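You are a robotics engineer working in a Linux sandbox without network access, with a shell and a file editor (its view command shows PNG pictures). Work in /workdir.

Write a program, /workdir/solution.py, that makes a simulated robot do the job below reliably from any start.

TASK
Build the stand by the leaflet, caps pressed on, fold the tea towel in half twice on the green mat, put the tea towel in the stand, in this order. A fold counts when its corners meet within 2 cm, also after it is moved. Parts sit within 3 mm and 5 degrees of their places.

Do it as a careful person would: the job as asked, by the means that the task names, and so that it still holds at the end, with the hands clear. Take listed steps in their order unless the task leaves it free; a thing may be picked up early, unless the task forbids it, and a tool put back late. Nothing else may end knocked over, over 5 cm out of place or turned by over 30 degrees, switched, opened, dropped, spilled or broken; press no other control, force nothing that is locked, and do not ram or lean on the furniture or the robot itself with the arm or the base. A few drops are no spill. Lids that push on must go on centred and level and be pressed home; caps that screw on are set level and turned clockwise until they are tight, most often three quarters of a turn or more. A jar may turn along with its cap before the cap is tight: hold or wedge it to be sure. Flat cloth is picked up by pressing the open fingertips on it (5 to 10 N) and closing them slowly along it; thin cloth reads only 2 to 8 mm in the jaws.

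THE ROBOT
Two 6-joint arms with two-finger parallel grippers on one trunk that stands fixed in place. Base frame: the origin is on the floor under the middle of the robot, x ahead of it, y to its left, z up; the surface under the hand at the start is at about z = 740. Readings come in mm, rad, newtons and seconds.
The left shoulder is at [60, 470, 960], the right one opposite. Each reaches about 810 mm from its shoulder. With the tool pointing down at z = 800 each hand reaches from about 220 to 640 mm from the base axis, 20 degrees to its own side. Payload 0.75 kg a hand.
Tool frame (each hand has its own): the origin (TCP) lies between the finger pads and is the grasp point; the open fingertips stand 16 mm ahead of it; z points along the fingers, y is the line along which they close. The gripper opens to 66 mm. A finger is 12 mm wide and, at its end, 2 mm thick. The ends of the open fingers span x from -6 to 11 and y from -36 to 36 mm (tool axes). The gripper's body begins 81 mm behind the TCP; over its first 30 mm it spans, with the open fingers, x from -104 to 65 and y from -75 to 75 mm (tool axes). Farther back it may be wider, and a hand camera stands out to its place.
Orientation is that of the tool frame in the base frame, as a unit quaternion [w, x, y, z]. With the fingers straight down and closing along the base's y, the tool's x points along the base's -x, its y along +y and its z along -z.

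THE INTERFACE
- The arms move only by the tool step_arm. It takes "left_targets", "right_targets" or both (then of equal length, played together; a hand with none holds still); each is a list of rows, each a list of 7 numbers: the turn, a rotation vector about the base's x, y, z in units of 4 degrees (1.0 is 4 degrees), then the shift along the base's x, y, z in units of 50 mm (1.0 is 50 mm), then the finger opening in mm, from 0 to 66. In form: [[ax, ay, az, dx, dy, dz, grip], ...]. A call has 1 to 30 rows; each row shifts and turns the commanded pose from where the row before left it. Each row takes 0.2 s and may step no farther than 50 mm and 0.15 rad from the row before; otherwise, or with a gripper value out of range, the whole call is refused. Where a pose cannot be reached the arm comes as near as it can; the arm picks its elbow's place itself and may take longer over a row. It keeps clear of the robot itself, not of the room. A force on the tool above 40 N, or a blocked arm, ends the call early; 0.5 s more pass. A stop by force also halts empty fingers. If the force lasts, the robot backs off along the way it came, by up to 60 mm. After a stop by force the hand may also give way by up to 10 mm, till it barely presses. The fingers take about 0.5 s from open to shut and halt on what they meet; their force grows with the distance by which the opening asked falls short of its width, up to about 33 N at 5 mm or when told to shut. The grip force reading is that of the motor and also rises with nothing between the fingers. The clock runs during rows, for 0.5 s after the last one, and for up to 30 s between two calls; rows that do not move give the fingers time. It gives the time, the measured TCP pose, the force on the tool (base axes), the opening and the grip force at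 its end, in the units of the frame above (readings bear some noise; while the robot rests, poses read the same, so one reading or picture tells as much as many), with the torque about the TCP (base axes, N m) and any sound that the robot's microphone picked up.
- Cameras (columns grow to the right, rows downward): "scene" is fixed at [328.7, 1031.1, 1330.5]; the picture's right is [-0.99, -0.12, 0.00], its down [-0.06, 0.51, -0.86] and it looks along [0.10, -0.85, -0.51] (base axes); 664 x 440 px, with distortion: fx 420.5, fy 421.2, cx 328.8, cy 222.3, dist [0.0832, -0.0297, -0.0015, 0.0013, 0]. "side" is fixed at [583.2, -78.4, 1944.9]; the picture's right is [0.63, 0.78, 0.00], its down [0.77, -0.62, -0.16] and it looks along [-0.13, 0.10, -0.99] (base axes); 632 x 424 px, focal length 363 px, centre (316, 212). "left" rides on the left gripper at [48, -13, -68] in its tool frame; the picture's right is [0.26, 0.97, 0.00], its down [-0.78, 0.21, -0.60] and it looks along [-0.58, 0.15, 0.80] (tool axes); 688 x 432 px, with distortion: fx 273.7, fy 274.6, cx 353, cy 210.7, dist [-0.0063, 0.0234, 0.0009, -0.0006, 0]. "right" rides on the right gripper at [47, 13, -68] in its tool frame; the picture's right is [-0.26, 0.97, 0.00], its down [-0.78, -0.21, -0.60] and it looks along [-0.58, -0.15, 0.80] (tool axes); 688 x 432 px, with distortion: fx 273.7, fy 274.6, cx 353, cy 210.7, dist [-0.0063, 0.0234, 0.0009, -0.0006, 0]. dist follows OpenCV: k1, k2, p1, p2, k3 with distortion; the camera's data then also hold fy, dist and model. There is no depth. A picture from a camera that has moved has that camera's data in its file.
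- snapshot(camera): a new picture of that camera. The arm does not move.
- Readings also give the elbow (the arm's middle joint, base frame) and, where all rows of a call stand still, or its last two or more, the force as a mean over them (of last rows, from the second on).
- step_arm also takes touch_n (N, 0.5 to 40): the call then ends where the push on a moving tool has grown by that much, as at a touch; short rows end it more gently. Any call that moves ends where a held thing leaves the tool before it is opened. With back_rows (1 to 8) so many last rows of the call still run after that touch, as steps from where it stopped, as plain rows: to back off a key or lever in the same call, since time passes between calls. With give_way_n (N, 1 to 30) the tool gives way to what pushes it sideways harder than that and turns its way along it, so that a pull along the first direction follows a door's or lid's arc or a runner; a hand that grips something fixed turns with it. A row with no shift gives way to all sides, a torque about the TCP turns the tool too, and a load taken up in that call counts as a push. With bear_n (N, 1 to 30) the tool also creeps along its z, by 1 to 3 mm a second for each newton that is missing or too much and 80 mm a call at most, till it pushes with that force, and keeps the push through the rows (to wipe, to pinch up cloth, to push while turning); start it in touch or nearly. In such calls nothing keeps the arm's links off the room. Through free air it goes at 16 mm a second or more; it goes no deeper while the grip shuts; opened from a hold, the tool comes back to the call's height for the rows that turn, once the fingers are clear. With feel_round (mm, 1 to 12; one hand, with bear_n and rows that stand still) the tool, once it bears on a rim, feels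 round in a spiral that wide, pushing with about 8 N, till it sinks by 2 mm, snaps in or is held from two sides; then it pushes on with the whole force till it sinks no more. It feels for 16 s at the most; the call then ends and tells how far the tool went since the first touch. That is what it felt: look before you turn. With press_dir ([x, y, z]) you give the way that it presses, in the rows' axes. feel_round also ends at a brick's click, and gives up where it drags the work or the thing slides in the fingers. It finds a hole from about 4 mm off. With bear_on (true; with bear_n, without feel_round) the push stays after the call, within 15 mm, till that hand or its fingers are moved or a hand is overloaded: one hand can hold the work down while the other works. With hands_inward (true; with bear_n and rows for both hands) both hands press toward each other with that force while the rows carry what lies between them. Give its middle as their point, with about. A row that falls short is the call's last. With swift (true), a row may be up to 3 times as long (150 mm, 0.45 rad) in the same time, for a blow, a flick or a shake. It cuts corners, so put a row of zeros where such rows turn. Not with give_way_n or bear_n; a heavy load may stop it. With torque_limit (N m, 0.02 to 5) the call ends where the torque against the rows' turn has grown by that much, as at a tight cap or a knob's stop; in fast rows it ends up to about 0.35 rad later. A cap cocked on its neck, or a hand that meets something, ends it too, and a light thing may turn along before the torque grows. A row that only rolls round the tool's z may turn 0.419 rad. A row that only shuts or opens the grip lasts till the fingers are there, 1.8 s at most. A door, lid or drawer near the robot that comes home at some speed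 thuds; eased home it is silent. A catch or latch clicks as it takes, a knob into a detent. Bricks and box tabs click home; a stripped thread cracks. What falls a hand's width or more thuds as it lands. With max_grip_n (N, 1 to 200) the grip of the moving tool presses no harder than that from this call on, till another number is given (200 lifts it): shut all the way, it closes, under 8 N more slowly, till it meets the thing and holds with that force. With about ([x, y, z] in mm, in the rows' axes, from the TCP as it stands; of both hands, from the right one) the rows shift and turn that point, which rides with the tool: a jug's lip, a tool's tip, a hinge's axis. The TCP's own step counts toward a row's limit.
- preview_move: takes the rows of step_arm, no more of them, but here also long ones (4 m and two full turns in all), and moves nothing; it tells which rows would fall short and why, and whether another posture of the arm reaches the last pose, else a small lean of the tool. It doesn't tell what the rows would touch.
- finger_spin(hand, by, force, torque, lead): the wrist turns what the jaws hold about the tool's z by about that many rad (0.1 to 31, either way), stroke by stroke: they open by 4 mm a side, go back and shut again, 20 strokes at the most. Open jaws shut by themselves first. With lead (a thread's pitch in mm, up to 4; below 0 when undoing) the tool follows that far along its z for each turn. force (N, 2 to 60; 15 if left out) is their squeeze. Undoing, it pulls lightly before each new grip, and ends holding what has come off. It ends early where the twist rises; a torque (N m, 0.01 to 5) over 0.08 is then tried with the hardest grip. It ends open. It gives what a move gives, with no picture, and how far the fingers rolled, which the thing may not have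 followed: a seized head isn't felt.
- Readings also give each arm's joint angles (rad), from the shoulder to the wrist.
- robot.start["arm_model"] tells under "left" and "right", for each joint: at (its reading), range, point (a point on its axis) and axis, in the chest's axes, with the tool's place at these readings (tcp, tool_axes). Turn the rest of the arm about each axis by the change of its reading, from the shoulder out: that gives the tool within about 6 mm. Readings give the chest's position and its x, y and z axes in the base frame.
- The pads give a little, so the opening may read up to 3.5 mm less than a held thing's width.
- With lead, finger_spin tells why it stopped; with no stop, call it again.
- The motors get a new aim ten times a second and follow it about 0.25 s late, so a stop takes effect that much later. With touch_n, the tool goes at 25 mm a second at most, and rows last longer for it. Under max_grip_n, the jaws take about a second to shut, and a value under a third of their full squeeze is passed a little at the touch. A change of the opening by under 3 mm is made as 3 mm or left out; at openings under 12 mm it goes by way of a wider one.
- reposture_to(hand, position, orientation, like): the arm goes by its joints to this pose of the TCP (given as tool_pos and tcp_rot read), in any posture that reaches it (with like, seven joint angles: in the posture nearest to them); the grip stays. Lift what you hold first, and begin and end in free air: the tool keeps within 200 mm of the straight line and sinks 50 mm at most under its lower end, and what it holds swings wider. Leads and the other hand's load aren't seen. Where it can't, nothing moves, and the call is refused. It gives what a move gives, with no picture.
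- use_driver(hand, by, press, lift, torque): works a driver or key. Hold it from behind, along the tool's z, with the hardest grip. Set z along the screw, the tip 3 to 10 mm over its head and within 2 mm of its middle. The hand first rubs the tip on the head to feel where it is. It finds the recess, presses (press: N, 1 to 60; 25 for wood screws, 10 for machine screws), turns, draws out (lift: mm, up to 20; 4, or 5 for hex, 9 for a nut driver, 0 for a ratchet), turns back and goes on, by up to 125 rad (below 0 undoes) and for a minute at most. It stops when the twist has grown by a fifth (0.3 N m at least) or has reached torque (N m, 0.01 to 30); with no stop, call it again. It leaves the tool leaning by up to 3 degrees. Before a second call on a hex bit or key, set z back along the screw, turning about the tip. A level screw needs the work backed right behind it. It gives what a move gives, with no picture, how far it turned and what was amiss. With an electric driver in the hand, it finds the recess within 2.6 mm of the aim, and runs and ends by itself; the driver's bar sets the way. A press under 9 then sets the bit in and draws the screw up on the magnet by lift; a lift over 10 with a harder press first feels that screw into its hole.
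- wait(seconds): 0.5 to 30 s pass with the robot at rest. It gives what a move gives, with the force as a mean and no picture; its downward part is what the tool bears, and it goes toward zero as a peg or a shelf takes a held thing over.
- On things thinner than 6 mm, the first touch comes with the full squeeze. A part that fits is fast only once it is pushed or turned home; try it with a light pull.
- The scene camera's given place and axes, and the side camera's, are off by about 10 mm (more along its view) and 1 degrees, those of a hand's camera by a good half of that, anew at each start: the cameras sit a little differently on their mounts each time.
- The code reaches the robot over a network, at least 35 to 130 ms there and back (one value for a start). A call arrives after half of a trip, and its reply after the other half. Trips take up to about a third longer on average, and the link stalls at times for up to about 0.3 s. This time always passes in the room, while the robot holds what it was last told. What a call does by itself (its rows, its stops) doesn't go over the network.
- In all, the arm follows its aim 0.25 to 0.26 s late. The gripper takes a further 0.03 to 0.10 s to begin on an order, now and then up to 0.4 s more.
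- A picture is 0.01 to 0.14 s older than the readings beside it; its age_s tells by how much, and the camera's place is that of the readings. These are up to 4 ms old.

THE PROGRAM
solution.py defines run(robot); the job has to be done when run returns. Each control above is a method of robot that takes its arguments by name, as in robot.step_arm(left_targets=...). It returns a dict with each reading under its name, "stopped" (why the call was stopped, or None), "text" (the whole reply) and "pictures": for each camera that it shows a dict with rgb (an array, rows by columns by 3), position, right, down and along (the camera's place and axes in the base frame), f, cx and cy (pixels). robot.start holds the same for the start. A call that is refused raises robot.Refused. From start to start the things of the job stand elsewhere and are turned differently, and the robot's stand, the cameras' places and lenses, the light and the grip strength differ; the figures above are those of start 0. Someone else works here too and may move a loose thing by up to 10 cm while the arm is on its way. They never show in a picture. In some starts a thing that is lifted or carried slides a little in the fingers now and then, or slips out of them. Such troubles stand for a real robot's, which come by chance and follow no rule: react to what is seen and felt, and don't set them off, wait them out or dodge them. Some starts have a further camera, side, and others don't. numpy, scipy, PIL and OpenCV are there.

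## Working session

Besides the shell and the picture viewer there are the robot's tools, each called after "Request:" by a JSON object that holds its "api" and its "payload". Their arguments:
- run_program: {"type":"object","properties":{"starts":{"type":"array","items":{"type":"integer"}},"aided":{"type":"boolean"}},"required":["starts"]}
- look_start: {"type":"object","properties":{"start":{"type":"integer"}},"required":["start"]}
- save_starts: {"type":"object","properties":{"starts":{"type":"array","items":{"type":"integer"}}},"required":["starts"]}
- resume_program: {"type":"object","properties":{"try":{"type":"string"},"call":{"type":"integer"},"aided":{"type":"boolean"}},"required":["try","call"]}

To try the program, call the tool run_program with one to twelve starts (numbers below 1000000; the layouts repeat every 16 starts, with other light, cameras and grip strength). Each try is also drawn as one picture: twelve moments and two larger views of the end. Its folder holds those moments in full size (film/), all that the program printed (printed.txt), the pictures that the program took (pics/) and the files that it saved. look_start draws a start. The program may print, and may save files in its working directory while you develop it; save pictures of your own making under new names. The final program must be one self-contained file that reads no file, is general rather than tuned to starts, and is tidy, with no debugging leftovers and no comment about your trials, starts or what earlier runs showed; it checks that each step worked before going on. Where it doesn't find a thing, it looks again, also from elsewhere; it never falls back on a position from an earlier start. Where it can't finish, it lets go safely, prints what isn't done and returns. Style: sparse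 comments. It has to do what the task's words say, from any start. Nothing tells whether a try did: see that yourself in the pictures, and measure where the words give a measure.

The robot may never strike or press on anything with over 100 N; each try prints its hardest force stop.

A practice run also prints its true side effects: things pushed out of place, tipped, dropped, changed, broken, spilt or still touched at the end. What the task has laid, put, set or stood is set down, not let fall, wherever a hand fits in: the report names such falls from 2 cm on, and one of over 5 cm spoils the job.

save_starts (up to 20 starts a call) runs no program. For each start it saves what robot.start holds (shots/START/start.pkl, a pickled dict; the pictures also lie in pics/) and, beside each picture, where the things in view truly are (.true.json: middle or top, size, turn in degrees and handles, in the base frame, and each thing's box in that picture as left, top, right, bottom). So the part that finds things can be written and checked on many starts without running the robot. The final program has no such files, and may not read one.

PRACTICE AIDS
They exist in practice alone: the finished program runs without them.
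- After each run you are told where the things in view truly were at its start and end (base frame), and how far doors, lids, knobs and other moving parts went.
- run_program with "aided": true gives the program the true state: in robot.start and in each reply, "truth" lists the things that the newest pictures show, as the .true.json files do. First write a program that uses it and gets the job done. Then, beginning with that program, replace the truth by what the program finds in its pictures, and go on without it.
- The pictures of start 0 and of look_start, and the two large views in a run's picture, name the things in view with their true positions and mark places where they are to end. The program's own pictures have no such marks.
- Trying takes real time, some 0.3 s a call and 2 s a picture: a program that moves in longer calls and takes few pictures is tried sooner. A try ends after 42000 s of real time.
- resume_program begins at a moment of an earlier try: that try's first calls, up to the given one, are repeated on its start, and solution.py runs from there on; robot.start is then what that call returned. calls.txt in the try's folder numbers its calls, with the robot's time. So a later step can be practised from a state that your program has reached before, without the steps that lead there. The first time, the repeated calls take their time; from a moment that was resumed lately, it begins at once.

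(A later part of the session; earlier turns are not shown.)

Request:
{"api": "run_program", "payload": {"starts": [192,193,194,196], "aided": true}}

```text
start 192: the program ran to its end; ended at 1773 s after 1063 calls; force stops 0; side effects: none; picture: runs/134_start192/film.png
truly, at the start (base frame, mm): stand middle [499.0, -344.0, 779.0], turned -98.0 degrees; long slat middle [328.0, 432.0, 754.0], turned -87.0 degrees; long slat middle [371.0, 435.0, 754.0], turned -87.0 degrees; long slat middle [414.0, 437.0, 754.0], turned -87.0 degrees; long slat middle [457.0, 440.0, 754.0], turned -87.0 degrees; short slat middle [497.0, 482.0, 754.0], turned -87.0 degrees; short slat middle [540.0, 484.0, 754.0], turned -87.0 degrees; short slat middle [583.0, 486.0, 754.0], turned -87.0 degrees; short slat middle [628.0, 520.0, 754.0], turned 86.0 degrees; price board middle [499.0, -344.0, 778.0], turned -98.0 degrees; dowel cap middle [514.0, 295.0, 758.0], turned -160.0 degrees; dowel cap middle [628.0, 310.0, 758.0], turned -46.0 degrees; tea towel middle [433.0, 32.0, 741.0], its own corners [[327.0, 261.0, 741.0], [262.0, -134.0, 733.0], [532.0, -190.0, 741.0], [599.0, 205.0, 741.0]], 100% lying open; green mat top [485.0, 30.0, 740.0], turned -90.0 degrees; stand top [499.0, -344.0, 752.0], turned -98.0 degrees; slat board middle [478.0, 441.0, 744.0], turned -87.0 degrees
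truly, at the end (base frame, mm): stand middle [497.0, -344.0, 779.0], turned -97.0 degrees; long slat middle [486.0, -443.0, 757.0], turned 173.0 degrees; long slat middle [510.0, -245.0, 757.0], turned 173.0 degrees; long slat middle [485.0, -443.0, 779.0], turned 173.0 degrees; long slat middle [509.0, -245.0, 779.0], turned 173.0 degrees; short slat middle [627.0, -359.0, 768.0], turned -97.0 degrees; short slat middle [368.0, -330.0, 768.0], turned -97.0 degrees; short slat middle [627.0, -359.0, 790.0], turned -97.0 degrees; short slat middle [368.0, -329.0, 790.0], turned 83.0 degrees; price board middle [627.0, -359.0, 822.0], turned -97.0 degrees; dowel cap middle [357.0, -428.0, 806.0], turned 130.0 degrees; dowel cap middle [380.0, -230.0, 806.0], turned -99.0 degrees; tea towel middle [501.0, -351.0, 759.0], its own corners [[422.0, -262.0, 753.0], [427.0, -277.0, 764.0], [423.0, -271.0, 757.0], [435.0, -271.0, 755.0]], 25% lying open; green mat top [485.0, 30.0, 740.0], turned -90.0 degrees; stand top [497.0, -344.0, 752.0], turned -97.0 degrees; slat board middle [478.0, 441.0, 744.0], turned -87.0 degrees

start 193: the program ran to its end; ended at 1975 s after 1172 calls; force stops 0; side effects: none; picture: runs/134_start193/film.png
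truly, at the start (base frame, mm): stand middle [416.0, -447.0, 779.0], turned -88.0 degrees; long slat middle [296.0, 313.0, 755.0], turned -88.0 degrees; long slat middle [339.0, 314.0, 755.0], turned -88.0 degrees; long slat middle [381.0, 316.0, 755.0], turned -88.0 degrees; long slat middle [424.0, 317.0, 755.0], turned -88.0 degrees; short slat middle [466.0, 358.0, 755.0], turned -88.0 degrees; short slat middle [746.0, 321.0, 745.0], turned 77.0 degrees; short slat middle [554.0, 219.0, 755.0], turned -89.0 degrees; short slat middle [638.0, 433.0, 745.0], turned -80.0 degrees; price board middle [416.0, -447.0, 778.0], turned -88.0 degrees; dowel cap middle [470.0, 206.0, 759.0], turned -132.0 degrees; dowel cap middle [596.0, 245.0, 759.0], turned -10.0 degrees; tea towel middle [420.0, -58.0, 741.0], its own corners [[224.0, 101.0, 741.0], [339.0, -283.0, 741.0], [607.0, -213.0, 741.0], [492.0, 171.0, 740.0]], 100% lying open; green mat top [435.0, -70.0, 740.0], turned -90.0 degrees; stand top [416.0, -447.0, 752.0], turned -88.0 degrees; slat board middle [446.0, 317.0, 745.0], turned -88.0 degrees
truly, at the end (base frame, mm): stand middle [412.0, -447.0, 779.0], turned -88.0 degrees; long slat middle [416.0, -547.0, 757.0], turned -178.0 degrees; long slat middle [409.0, -347.0, 757.0], turned -178.0 degrees; long slat middle [415.0, -547.0, 779.0], turned -178.0 degrees; long slat middle [409.0, -347.0, 779.0], turned -178.0 degrees; short slat middle [541.0, -443.0, 768.0], turned -88.0 degrees; short slat middle [281.0, -452.0, 790.0], turned 92.0 degrees; short slat middle [282.0, -452.0, 768.0], turned -88.0 degrees; short slat middle [541.0, -444.0, 790.0], turned -88.0 degrees; price board middle [542.0, -443.0, 822.0], turned -88.0 degrees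; dowel cap middle [285.0, -552.0, 806.0], turned 126.0 degrees; dowel cap middle [278.0, -352.0, 806.0], turned -75.0 degrees; tea towel middle [412.0, -448.0, 758.0], its own corners [[311.0, -380.0, 753.0], [323.0, -390.0, 768.0], [315.0, -388.0, 757.0], [322.0, -391.0, 755.0]], 26% lying open; green mat top [435.0, -70.0, 740.0], turned -90.0 degrees; stand top [412.0, -447.0, 752.0], turned -88.0 degrees; slat board middle [444.0, 316.0, 744.0], turned -89.0 degrees

start 194: the program ran to its end; ended at 1652 s after 1006 calls; force stops 0; side effects: none; picture: runs/134_start194/film.png
truly, at the start (base frame, mm): stand middle [503.0, -452.0, 779.0], turned -92.0 degrees; long slat middle [317.0, 219.0, 754.0], turned 80.0 degrees; long slat middle [376.0, 346.0, 754.0], turned -91.0 degrees; long slat middle [419.0, 346.0, 754.0], turned -91.0 degrees; long slat middle [461.0, 345.0, 754.0], turned -91.0 degrees; short slat middle [505.0, 384.0, 754.0], turned -91.0 degrees; short slat middle [548.0, 384.0, 754.0], turned -91.0 degrees; short slat middle [628.0, 419.0, 754.0], turned -96.0 degrees; short slat middle [716.0, 313.0, 745.0], turned 92.0 degrees; price board middle [503.0, -452.0, 778.0], turned -92.0 degrees; dowel cap middle [547.0, 194.0, 758.0], turned 164.0 degrees; dowel cap middle [609.0, 207.0, 758.0], turned 115.0 degrees; tea towel middle [490.0, -91.0, 741.0], its own corners [[287.0, 60.0, 741.0], [418.0, -320.0, 741.0], [683.0, -239.0, 745.0], [553.0, 140.0, 741.0]], 100% lying open; green mat top [485.0, -70.0, 740.0], turned -90.0 degrees; stand top [503.0, -452.0, 752.0], turned -92.0 degrees; slat board middle [483.0, 345.0, 744.0], turned -91.0 degrees
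truly, at the end (base frame, mm): stand middle [500.0, -452.0, 779.0], turned -92.0 degrees; long slat middle [504.0, -353.0, 757.0], turned -2.0 degrees; long slat middle [498.0, -552.0, 757.0], turned 179.0 degrees; long slat middle [498.0, -553.0, 779.0], turned 178.0 degrees; long slat middle [504.0, -352.0, 779.0], turned 178.0 degrees; short slat middle [631.0, -455.0, 768.0], turned -92.0 degrees; short slat middle [370.0, -448.0, 768.0], turned -92.0 degrees; short slat middle [630.0, -457.0, 790.0], turned -91.0 degrees; short slat middle [370.0, -449.0, 790.0], turned 88.0 degrees; price board middle [630.0, -456.0, 822.0], turned -91.0 degrees; dowel cap middle [368.0, -549.0, 806.0], turned 73.0 degrees; dowel cap middle [373.0, -349.0, 806.0], turned 56.0 degrees; tea towel middle [498.0, -459.0, 757.0], its own corners [[402.0, -386.0, 753.0], [415.0, -403.0, 770.0], [404.0, -397.0, 756.0], [408.0, -389.0, 755.0]], 27% lying open; green mat top [485.0, -70.0, 740.0], turned -90.0 degrees; stand top [500.0, -452.0, 752.0], turned -92.0 degrees; slat board middle [483.0, 345.0, 744.0], turned -91.0 degrees

start 196: the program ran to its end; ended at 1710 s after 1000 calls; force stops 0; side effects: none; picture: runs/134_start196/film.png
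truly, at the start (base frame, mm): stand middle [430.0, -313.0, 779.0], turned -94.0 degrees; long slat middle [283.0, 462.0, 754.0], turned -87.0 degrees; long slat middle [326.0, 465.0, 754.0], turned -87.0 degrees; long slat middle [368.0, 467.0, 754.0], turned -87.0 degrees; long slat middle [411.0, 469.0, 754.0], turned -87.0 degrees; short slat middle [452.0, 511.0, 754.0], turned -87.0 degrees; short slat middle [494.0, 514.0, 754.0], turned -87.0 degrees; short slat middle [537.0, 516.0, 754.0], turned -87.0 degrees; short slat middle [580.0, 518.0, 754.0], turned -87.0 degrees; price board middle [430.0, -313.0, 778.0], turned -94.0 degrees; dowel cap middle [518.0, 356.0, 758.0], turned 86.0 degrees; dowel cap middle [741.0, 383.0, 749.0], turned -113.0 degrees; tea towel middle [420.0, 69.0, 741.0], its own corners [[258.0, 264.0, 741.0], [296.0, -135.0, 741.0], [572.0, -121.0, 741.0], [535.0, 279.0, 741.0]], 100% lying open; green mat top [435.0, 30.0, 740.0], turned -90.0 degrees; stand top [430.0, -313.0, 752.0], turned -94.0 degrees; slat board middle [433.0, 470.0, 744.0], turned -87.0 degrees
truly, at the end (base frame, mm): stand middle [427.0, -315.0, 779.0], turned -94.0 degrees; long slat middle [420.0, -415.0, 757.0], turned 176.0 degrees; long slat middle [434.0, -214.0, 757.0], turned 176.0 degrees; long slat middle [421.0, -414.0, 779.0], turned 176.0 degrees; long slat middle [434.0, -215.0, 779.0], turned 176.0 degrees; short slat middle [556.0, -324.0, 768.0], turned -94.0 degrees; short slat middle [297.0, -306.0, 768.0], turned -94.0 degrees; short slat middle [557.0, -323.0, 790.0], turned -94.0 degrees; short slat middle [297.0, -306.0, 790.0], turned -94.0 degrees; price board middle [556.0, -324.0, 822.0], turned -94.0 degrees; dowel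 cap middle [290.0, -406.0, 806.0], turned 1.0 degrees; dowel cap middle [304.0, -206.0, 806.0], turned -174.0 degrees; tea towel middle [429.0, -319.0, 759.0], its own corners [[339.0, -240.0, 753.0], [342.0, -251.0, 763.0], [339.0, -244.0, 759.0], [351.0, -249.0, 755.0]], 26% lying open; green mat top [435.0, 30.0, 740.0], turned -90.0 degrees; stand top [427.0, -315.0, 752.0], turned -94.0 degrees; slat board middle [433.0, 470.0, 744.0], turned -87.0 degrees
```

```bash
cd /workdir/dev && sed -i "s/('tidy',pk('tidy',-1)/('rej',pk('rejogged',-1),ang('INSIDE',-1)),('tidy',pk('tidy',-1)/; s/len(row)==5/len(row)==6/; s/('scoop',pk('stow',0),ang('CLOSED')),//; s/len(row)==6/len(row)==5/" t80.py && python3 t80.py 134; for s in 192 193 194 196; do echo == $s; awk '/CHECKPOINT smoothing/{f=1} f' ../runs/134_start$s/log.txt | egrep "^(OPEN|JOG|INSIDE|TROUBLE|PEEK [0-9]+ (jog|stowed|rejog)|   STOP)" | cut -c1-170 | sed 's/gaps.*worst/w/'; done
```

```text
192 |jog   4 s  -1 -10 -19 e  -2   5  -1 w 23 |steer  40 s  -1 -12 -18 e  -2   6  -3 w 23 |in  72 s  -7 -10 -16 e -15  -3 -13 w 24 |rej  80 s  -8  -9 -15 e -14  -2  -7 w 20 |tidy  80 s  -7  -9 -14 e -14  -3  -8 w 19
193 |jog   8 s  -1  -1  -7 e   4  10   3 w 14 |steer  36 s  -1  -3  -6 e   1   6  -3 w 14 |in  78 s -11  -9 -11 e -12  -5 -17 w 24 |rej  90 s -13  -9 -13 e  -8  -1  -7 w 21 |tidy  90 s -11  -8 -10 e -11  -4 -12 w 22
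194 |jog   4 s   3 -11 -18 e  -2   2  -7 w 26 |steer  36 s   2 -13 -15 e  -1   1 -12 w 26 |in  70 s  -2 -13 -15 e  -6  -4 -19 w 31 |rej  88 s  -3 -11 -18 e  -5   1  -9 w 26 |tidy  88 s  -3 -11 -17 e  -6  -2 -14 w 27
196 |jog   4 s  -2 -10 -18 e  -4   9  -2 w 20 |steer  36 s  -3 -12 -18 e  -5   6  -6 w 20 |in  76 s  -8  -6 -11 e -12  -0 -15 w 21 |rej  82 s  -8  -3 -11 e -12  -0  -4 w 15 |tidy  82 s  -7  -4 -10 e -13  -1  -5 w 15
[[ -1.3 -10.1 -17.8  -2.1   6.7  -1.2   0.    0.    0.    0.    0.    0. ]
 [ -0.7 -11.8 -16.5  -1.7   5.9  -4.3   0.1  -2.2   0.8  -0.9  -1.7  -4.6]
 [ -7.5  -9.8 -13.  -11.9  -3.5 -15.8  -5.9   1.    1.3  -9.5  -8.   -9.9]
 [ -8.1  -8.9 -14.  -10.1  -0.7  -6.9  -0.9   1.6  -1.1   1.1   2.9  10.2]
 [ -6.9  -8.3 -12.2 -12.1  -2.5  -9.8   1.1   0.1   1.2  -0.9  -2.   -3. ]]
== 192
OPEN left [454.49  88.43] -0.16 0.96 -3.0 short 15.5
PEEK 906 jog [[453,91,741],[435,74,750],[441,90,746],[453,88,743]] w 26
JOG [-2.69 -3.71  0.59] 0.0 16.6
OPEN left [453.49  91.87] -0.16 0.87 -2.0 short 6.5
PEEK 923 jog [[450,95,741],[433,87,752],[440,93,745],[450,92,743]] w 22
   STOP stopped in row 9 (left hand): the held thing left the tool; the commanded pose is now the measured one []
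JOG [-2.1  -2.63  0.57] 0.0 16.5
OPEN left [450.19 100.15] -0.16 0.73 -1.0 short 6.5
PEEK 940 jog [[448,101,741],[430,95,755],[437,102,748],[448,98,743]] w 24
JOG [-2.2  -2.84  0.41] 0.0 16.9
OPEN left [447.53 110.44] -0.16 0.74 -3.0 short 6.5
PEEK 957 jog [[446,107,741],[427,105,753],[436,111,747],[445,105,743]] w 23
PEEK 961 jogged [[446,107,741],[427,105,753],[436,111,747],[445,105,743]] w 23
PEEK 1001 stowed [[444,-276,753],[452,-295,766],[444,-287,758],[456,-287,755]] w 24
INSIDE [  9.2  -26.09] 72.0 78.92 0.53 [ -75.   62.  121.   23. -102.  -76.   94. -114.]
OPEN right [ 443.43 -277.45] 72.0 0.85 -1.0 short 11.5
PEEK 1011 jog [[444,-276,753],[452,-295,766],[444,-287,758],[456,-287,755]] w 24
JOG [ 1.34 -2.17 -0.56] 0.0 17.2
OPEN right [ 435.81 -276.79] 72.0 0.84 -1.0 short 6.5
PEEK 1027 jog [[435,-276,753],[439,-292,763],[435,-285,757],[447,-286,755]] w 19
JOG [ 1.17 -1.8  -0.62] 0.0 16.8
OPEN right [ 427.4  -275.36] 72.0 0.85 -2.0 short 4.5
PEEK 1042 jog [[427,-274,753],[431,-290,764],[427,-283,757],[439,-284,755]] w 20
PEEK 1043 rejogged [[427,-274,753],[431,-290,764],[427,-283,757],[439,-284,755]] w 20
INSIDE [  2.52 -20.85] 78.0 84.92 0.59 [ -91.   58.  108.   40. -103.  -82.   96.  -99.]
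INSIDE [ 6.67 -5.24] 80.0 86.92 0.62 [-89.  70. 110.  59. -97. -70. 103. -81.]
== 193
OPEN left [411.24  26.27] 3.58 0.9 -2.0 short 23.5
PEEK 1033 jog [[412,27,741],[409,2,749],[413,18,746],[415,20,744]] w 26
   STOP stopped in row 1 (left hand): the held thing left the tool; the commanded pose is now the measured one []
JOG [-2.33 -2.6   1.24] 0.0 17.2
OPEN left [409.83  38.7 ] 3.58 0.78 -1.0 short 14.5
PEEK 1050 jog [[410,31,741],[405,26,750],[410,38,748],[409,34,743]] w 13
   STOP stopped in row 9 (left hand): the held thing left the tool; the commanded pose is now the measured one []
JOG [-2.66 -2.75  1.52] 0.0 15.6
OPEN left [406.14  47.62] 3.58 0.88 -4.0 short 7.5
PEEK 1067 jog [[409,38,741],[403,39,754],[407,47,745],[407,42,743]] w 14
   STOP stopped in row 9 (left hand): the held thing left the tool; the commanded pose is now the measured one []
JOG [-1.53 -0.88  1.48] 0.0 15.6
OPEN left [404.81  53.01] 3.58 0.87 -4.0 short 6.5
PEEK 1082 jog [[407,44,741],[400,46,753],[405,54,745],[405,48,743]] w 14
PEEK 1086 jogged [[407,44,741],[400,46,753],[405,54,745],[405,48,743]] w 14
PEEK 1128 stowed [[343,-378,753],[357,-392,767],[346,-388,758],[352,-391,755]] w 24
INSIDE [ 14.54 -21.32] 78.0 76.78 0.74 [ -67.   70.  128.   24.  -99.  -67.   96. -112.]
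OPEN right [ 338.57 -380.08] 78.0 0.83 -2.0 short 11.5
PEEK 1138 jog [[343,-378,753],[357,-392,767],[346,-388,758],[352,-391,755]] w 24
JOG [ 1.31  0.26 -0.14] 0.0 17.6
OPEN right [ 331.22 -378.52] 78.0 0.85 -3.0 short 4.5
PEEK 1151 jog [[336,-376,753],[343,-389,768],[337,-385,757],[344,-389,755]] w 21
PEEK 1152 rejogged [[336,-376,753],[343,-389,768],[337,-385,757],[344,-389,755]] w 21
INSIDE [  8.6  -18.19] 80.0 78.78 0.81 [ -76.   70.  120.   31. -103.  -67.   93. -106.]
INSIDE [ 2.92 -3.07] 90.0 88.78 0.78 [-96.  69. 104.  65. -99. -71. 101. -75.]
== 194
OPEN left [465.48  26.18] 0.91 0.76 1.0 short 11.5
PEEK 856 jog [[457,27,741],[441,11,758],[447,28,745],[461,24,742]] w 29
   STOP stopped in row 9 (left hand): the held thing left the tool; the commanded pose is now the measured one []
JOG [-2.88 -3.01  2.03] 2.5 15.5
OPEN left [462.73  30.5 ] 0.91 0.77 1.0 short 5.5
PEEK 872 jog [[456,30,741],[439,22,758],[445,31,745],[459,29,742]] w 27
JOG [-2.81 -2.32  1.83] 0.0 16.2
OPEN left [460.91  35.89] 0.91 0.75 0.0 short 2.5
PEEK 888 jog [[454,36,741],[437,28,758],[443,37,745],[457,34,742]] w 26
PEEK 892 jogged [[454,36,741],[437,28,758],[443,37,745],[457,34,742]] w 26
PEEK 934 stowed [[448,-361,753],[461,-382,771],[447,-374,757],[453,-365,755]] w 31
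INSIDE [18.38 -8.21] 70.0 72.5 0.82 [ -56.   89.  135.   28.  -98.  -45.   93. -105.]
INSIDE [ 12.51 -11.47] 76.0 78.5 0.82 [ -72.   77.  124.   37.  -99.  -60.   97. -100.]
OPEN right [ 425.68 -373.4 ] 76.0 0.86 -2.0 short 11.5
PEEK 954 jog [[431,-372,753],[447,-392,771],[431,-386,758],[437,-376,755]] w 31
JOG [ 1.76 -0.39  2.28] 0.0 16.9
OPEN right [ 418.35 -371.32] 76.0 0.87 -3.0 short 7.5
PEEK 967 jog [[423,-370,753],[434,-388,769],[424,-381,757],[429,-373,755]] w 26
   STOP stopped in row 9 (right hand): the held thing left the tool; the commanded pose is now the measured one []
JOG [1.23 0.15 2.17] 0.0 16.6
OPEN right [ 416.09 -369.66] 76.0 0.84 -2.0 short 4.5
PEEK 985 jog [[421,-369,753],[429,-387,770],[420,-380,756],[426,-372,755]] w 26
PEEK 986 rejogged [[421,-369,753],[429,-387,770],[420,-380,756],[426,-372,755]] w 26
INSIDE [ 3.13 -2.87] 76.0 78.5 0.8 [ -81.   86.  115.   46. -109.  -52.   87.  -91.]
INSIDE [ 0.26 -6.  ] 88.0 90.5 0.79 [-100.   63.  100.   65.  -99.  -77.  101.  -75.]
== 196
OPEN left [443.56 122.47] -2.77 1.0 -2.0 short 22.5
PEEK 832 jog [[442,126,741],[432,101,751],[437,125,750],[441,120,743]] w 29
   STOP stopped in row 9 (left hand): the held thing left the tool; the commanded pose is now the measured one []
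JOG [-2.92 -4.53  0.89] 0.0 15.0
OPEN left [441.88 140.96] -2.77 0.86 -2.0 short 16.5
PEEK 850 jog [[438,143,741],[428,126,753],[432,143,749],[438,139,744]] w 23
JOG [-2.49 -2.95  0.72] 0.0 15.7
OPEN left [438.6  159.27] -2.77 0.76 -3.0 short 14.5
PEEK 865 jog [[438,151,741],[427,145,751],[431,161,748],[437,150,743]] w 17
   STOP stopped in row 9 (left hand): the held thing left the tool; the commanded pose is now the measured one []
JOG [-2.67 -2.71  0.96] 0.0 15.7
OPEN left [439.19 169.84] -2.77 0.72 -2.0 short 11.5
PEEK 884 jog [[438,165,741],[423,159,751],[427,173,746],[436,161,743]] w 19
JOG [-2.51 -3.24  0.8 ] 0.0 15.7
OPEN left [436.57 180.17] -2.77 0.71 -2.0 short 11.5
PEEK 900 jog [[436,175,741],[420,171,750],[425,183,746],[434,171,743]] w 19
   STOP stopped in row 9 (left hand): the held thing left the tool; the commanded pose is now the measured one []
JOG [-1.45 -2.39  0.86] 0.0 16.0
PEEK 914 jogged [[438,183,741],[420,180,750],[427,191,746],[436,179,743]] w 20
PEEK 954 stowed [[370,-251,753],[382,-265,762],[369,-257,759],[380,-262,755]] w 21
INSIDE [ 11.02 -26.24] 76.0 80.35 0.73 [ -76.   60.  121.   26.  -99.  -78.   98. -112.]
OPEN right [ 368.74 -253.32] 76.0 0.83 1.0 short 13.5
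PEEK 964 jog [[370,-251,753],[382,-265,762],[369,-257,759],[380,-262,755]] w 21
   STOP stopped in row 9 (right hand): the held thing left the tool; the commanded pose is now the measured one []
JOG [ 2.57 -0.99  1.07] 0.0 15.0
OPEN right [ 362.31 -252.24] 76.0 0.87 -1.0 short 1.5
PEEK 979 jog [[364,-250,753],[366,-261,763],[364,-253,759],[375,-260,755]] w 15
PEEK 980 rejogged [[364,-250,753],[366,-261,763],[364,-253,759],[375,-260,755]] w 15
INSIDE [ 10.8  -23.25] 76.0 80.35 0.77 [ -76.   63.  121.   29. -100.  -75.   98. -109.]
INSIDE [ 0.46 -5.98] 82.0 86.35 0.81 [ -95.   70.  105.   58. -104.  -69.   96.  -82.]
```

```bash
cd /workdir/dev && python3 t80.py 133 | cut -c1-150; python3 t60.py laid1,left,done 133 134 | cut -c1-200; grep -n "aim2" h_towel_133.py | head -1 | cut -c1-220
```

```text
176 |jog   2 s   1  -2 -10 e  -3   5  -6 w 16 |steer  35 s   3  -2  -7 e  -3   5  -8 w 16 |in  79 s  -6  -5 -11 e  -8  -0 -15 w 22 |tidy  79 s  -6  -5
177 |jog   2 s  -2   3  -4 e  -2  -4 -11 w 15 |steer  37 s  -2   3  -2 e  -4  -5 -15 w 18 |in  85 s  -7  -5  -8 e -13 -13 -26 w 29 |tidy  89 s  -7  -5
178 |jog   0 s   3   7   2 e  -3  -2  -9 w 13 |steer  38 s   2   7   4 e  -4  -3 -12 w 15 |in  90 s -11  -7 -10 e  -9  -7 -19 w 23 |tidy  90 s -11  -8
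179 |jog  -6 s  -1  -3  -5 e  -8  -1 -13 w 18 |steer  35 s  -3  -4  -6 e -11  -4 -17 w 21 |in  75 s  -3  -3  -5 e -14  -6 -25 w 28 |tidy  75 s  -3  -3
180 |jog   2 s  -1   2  -2 e   5   7  -6 w 17 |steer  28 s  -0   2  -2 e   4   6  -8 w 17 |in  82 s  -2  -5 -13 e  -4 -10 -26 w 31 |tidy  88 s  -3  -5
182 |jog   0 s  -3  -1  -9 e  -2  15  13 w 17 |steer  46 s  -4  -3 -10 e  -3  13  11 w 16 |in  83 s  -1   4  -5 e -15   8   6 w 23 |tidy  95 s  -3   3
185 |jog   8 s  -3  -3 -11 e   5   5  -6 w 16 |steer  45 s  -4  -4 -10 e   4   4  -8 w 16 |in  83 s  -4  -5 -13 e  -3  -9 -28 w 32 |tidy  93 s  -4  -6
190 |jog   2 s  -1  -3 -14 e  -6  10   2 w 16 |steer  40 s  -0  -3 -12 e  -8   8  -2 w 16 |in  88 s  -1  -5  -4 e -18  -2 -15 w 18 |tidy  92 s  -2  -5
191 |jog   2 s   0   3  -7 e   3   5  -7 w 17 |steer  36 s   0   4  -4 e   2   3 -11 w 18 |in  90 s  -5  -4 -22 e  -0   2  -9 w 26 |tidy  92 s  -4  -4
133_start176  op 3.1   | laid1 L [ 3 -3] R [16  5] | left x   2  -1 -20 y  -3   3 -21 z   2  13  25 w  38 | done x   3   0 -10 y  -3   5 -11 z   2   9  10 w  19
133_start177  op 3.7   | laid1 L [-2 -4] R [9 4] | left x   0   4  -9 y  -3  -7 -24 z   2  10  20 w  33 | done x  -2   3  -3 y  -4  -6 -19 z   2   4  10 w  22
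133_start178  op 3.0   | laid1 L [ 5 -4] R [5 3] | left x   4   8  -2 y  -4  -6 -27 z   2  16  26 w  38 | done x   3   8   3 y  -5  -4 -17 z   3   6   9 w  19
133_start179  op 3.2   | laid1 L [ -3 -10] R [ 3 -3] | left x  -3  -4 -17 y -10  -1 -32 z   2   5  23 w  43 | done x  -3  -2  -5 y -10  -4 -25 z   2   3  10 w  27
133_start180  op 3.5   | laid1 L [ 3 -7] R [9 1] | left x   2   3 -17 y   3 -53 -60 z   2  25  26 w  70 | done x   2   3  -1 y   3   8 -12 z   2   4   9 w  21
133_start181  op -    
133_start182  op 4.8   | laid1 L [ 0 -5] R [7 0] | left x  -2   0 -12 y  -4 -53 -68 z   2  33  24 w  73 | done x  -3  -1  -9 y  -2  15  13 z   2   0   2 w  17
133_start183  op -    
133_start184  op -    
133_start185  op 3.4   | laid1 L [ 1 -4] R [13  6] | left x   1  -1 -18 y   3   2 -33 z   2   4  20 w  45 | done x  -1   0  -7 y   2   1 -27 z   2   4   9 w  30
133_start190  op 3.1   | laid1 L [-1 -5] R [10  2] | left x  -1  -4 -17 y  -7 -67 -73 z   2   8   7 w  75 | done x  -1  -1 -11 y  -7   8  -5 z   2   3   8 w  17
133_start191  op 3.2   | laid1 L [ 0 -5] R [13  1] | left x   1   0 -25 y   2   8 -30 z   2  10  23 w  47 | done x   2   4  -6 y   1   3 -14 z   2   4  10 w  21
134_start192  op 4.3   | laid1 L [ 1 -3] R [14  5] | left x   1 -12 -25 y  -3   0 -25 z   3   5  21 w  41 | done x   0 -12 -18 y  -3  -1 -17 z   2   5   9 w  26
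134_start193  op 3.1   | laid1 L [ 3 -5] R [7 4] | left x   4  -2 -14 y  -7 -11 -28 z   3  16  19 w  37 | done x   3   1  -3 y  -7  -9 -25 z   3   5   8 w  26
134_start194  op 4.3   | laid1 L [ 4 -1] R [13  8] | left x   4  -9 -19 y  -3 -53 -73 z   2  25  23 w  79 | done x   4 -10 -16 y  -3   1 -16 z   1   4  17 w  29
134_start196  op 2.9   | laid1 L [ 0 -9] R [ 8 -3] | left x  -1  -5 -15 y  -6  -2 -26 z   2  13  19 w  36 | done x  -1  -5 -10 y  -6  -1 -25 z   2   9  10 w  29
6:         lanes=((0, -100, 10), (-20, -85, 7), (20, -85, 7)), force2=10, twist=12, bite=21, rub={2: 2.0, 4: 3.5}, stop=4, switch=28, ups=(6, 9, 11), aim2=7,  #dev
```

```bash
cd /workdir/dev && cat t77.py; S=0.6 COLS=4 python3 t77.py 134:done,jogged:left
```

```text
# peeks: RUN:tag[:cam] ...
from lib import *
import os
ims=[];lab=[]
for a in sys.argv[1:]:
    r,tag,*cam=a.split(':'); cam=cam[0] if cam else 'left'
    for tg in tag.split(','):
        E=[e for e in records(r,'peek') if e[1]==tg and e[2]==cam]
        if not E: continue
        im=E[-1][3]
        if 'B' in os.environ:
            b=eval(os.environ['B']); im=im[b[1]:b[3],b[0]:b[2]]
        ims.append(im); lab.append(f'{r} {tg}')
grid(ims,cols=int(os.environ.get('COLS',2)),labels=lab,scale=float(os.environ.get('S',0.8)))Traceback (most recent call last):
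  File "/workdir/dev/t77.py", line 8, in <module>
    E=[e for e in records(r,'peek') if e[1]==tg and e[2]==cam]
                  ~~~~~~~^^^^^^^^^^
  File "/workdir/dev/lib.py", line 11, in records
    with open(rundir(r)+'/log.pkl','rb') as f:
              ~~~~~~^^^
  File "/workdir/dev/lib.py", line 8, in rundir
    def rundir(r): return glob.glob(f'/workdir/runs/{r}')[0] if '/' not in r else r
                          ~~~~~~~~~~~~~~~~~~~~~~~~~~~~~~~^^^
IndexError: list index out of range
```

```bash
cd /workdir/dev && B="(180,20,560,260)" S=1.0 COLS=3 python3 t77.py 134_start192:left,done,jogged 134_start194:left,done,jogged 133_start182:left,done,jogged
```

```text
(no output)
```

View /workdir/view/a.png

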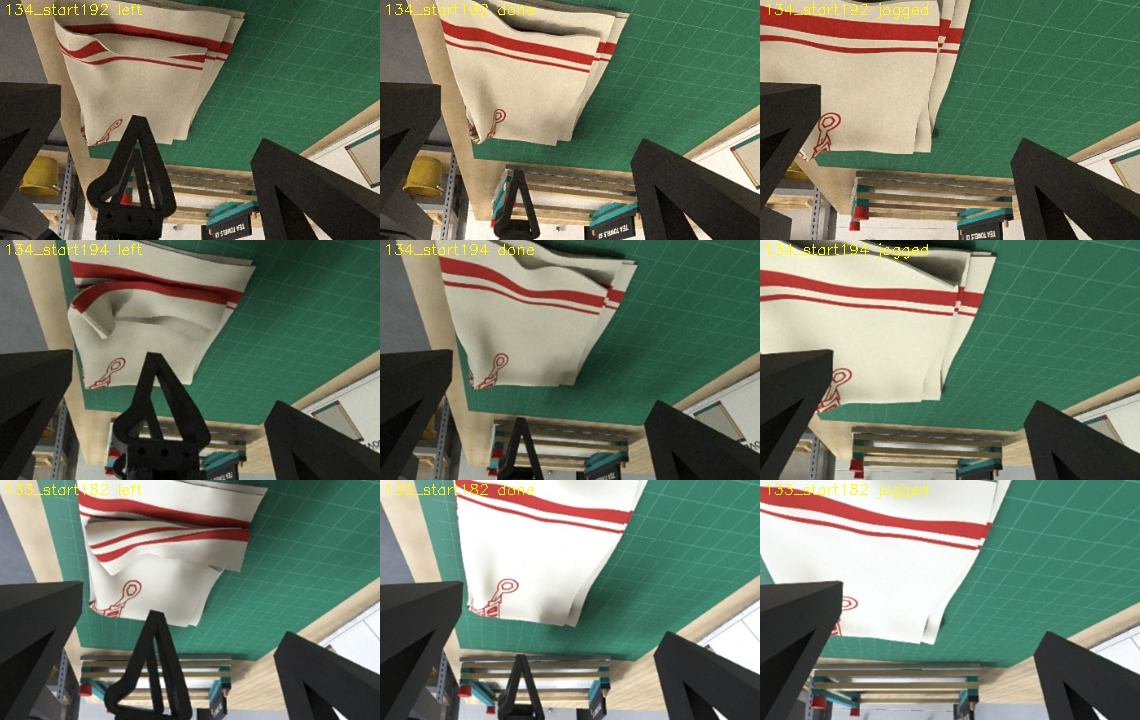

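```bash
cd /workdir && python3 - <<'EOF'
exec(open('dev/ed.py').read())
f='src/h_towel.py'
sub(f,("aim2=1,","aim2=11,"),
("""        for attempt in range(5):
            end, short = self.measure_layers(arm, corner)
            if short < 4 + attempt:
                break""","""        for attempt in range(4):
            end, short = self.measure_layers(arm, corner)
            cramped = end[2, 3] > BASE and apply(inverse(self.stand), end[:3, 3])[0] < -99
            if short < 4 + 2 * attempt or cramped:
                break"""))
between(f,"    def slide_within(self",None,'''    def tidy(self):
        """Slides the towel clear of the walls, with room for the fingers at its open end."""
        for attempt in range(4):
            corners = self.find_stowed()
            if (np.abs(corners - [17, 0]) < np.array([110, 87]) + 6 * attempt).all():
                return
            spot = np.clip(apply(inverse(self.stand) @ self.folded, [-15, -25, 4]), [-40, -28, 0], [40, 28, 9])
            self.steer(self.right, apply(inverse(self.folded) @ self.stand, spot), self.stand @ frame([14, -2, 1], rz(rad(90))))
        raise Trouble('the towel does not lie clear of the walls')

    def match_again(self):
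        """The drag has shifted the layers."""
        self.find_stowed()
        self.even_out(self.right)
        peek(self, 'rejogged'); self.find_stowed()  #dev
        self.rest(self.right)
''')
sub('src/i_run.py',("""('matching the corners again', self.match_again),
                        ('laying the towel flat', self.tidy)]""","""('laying the towel flat', self.tidy),
                        ('matching the corners again', self.match_again)]"""))
EOF
python3 dev/build.py dev/devtools.py dev/e50.py
```

```text
(no output)
```

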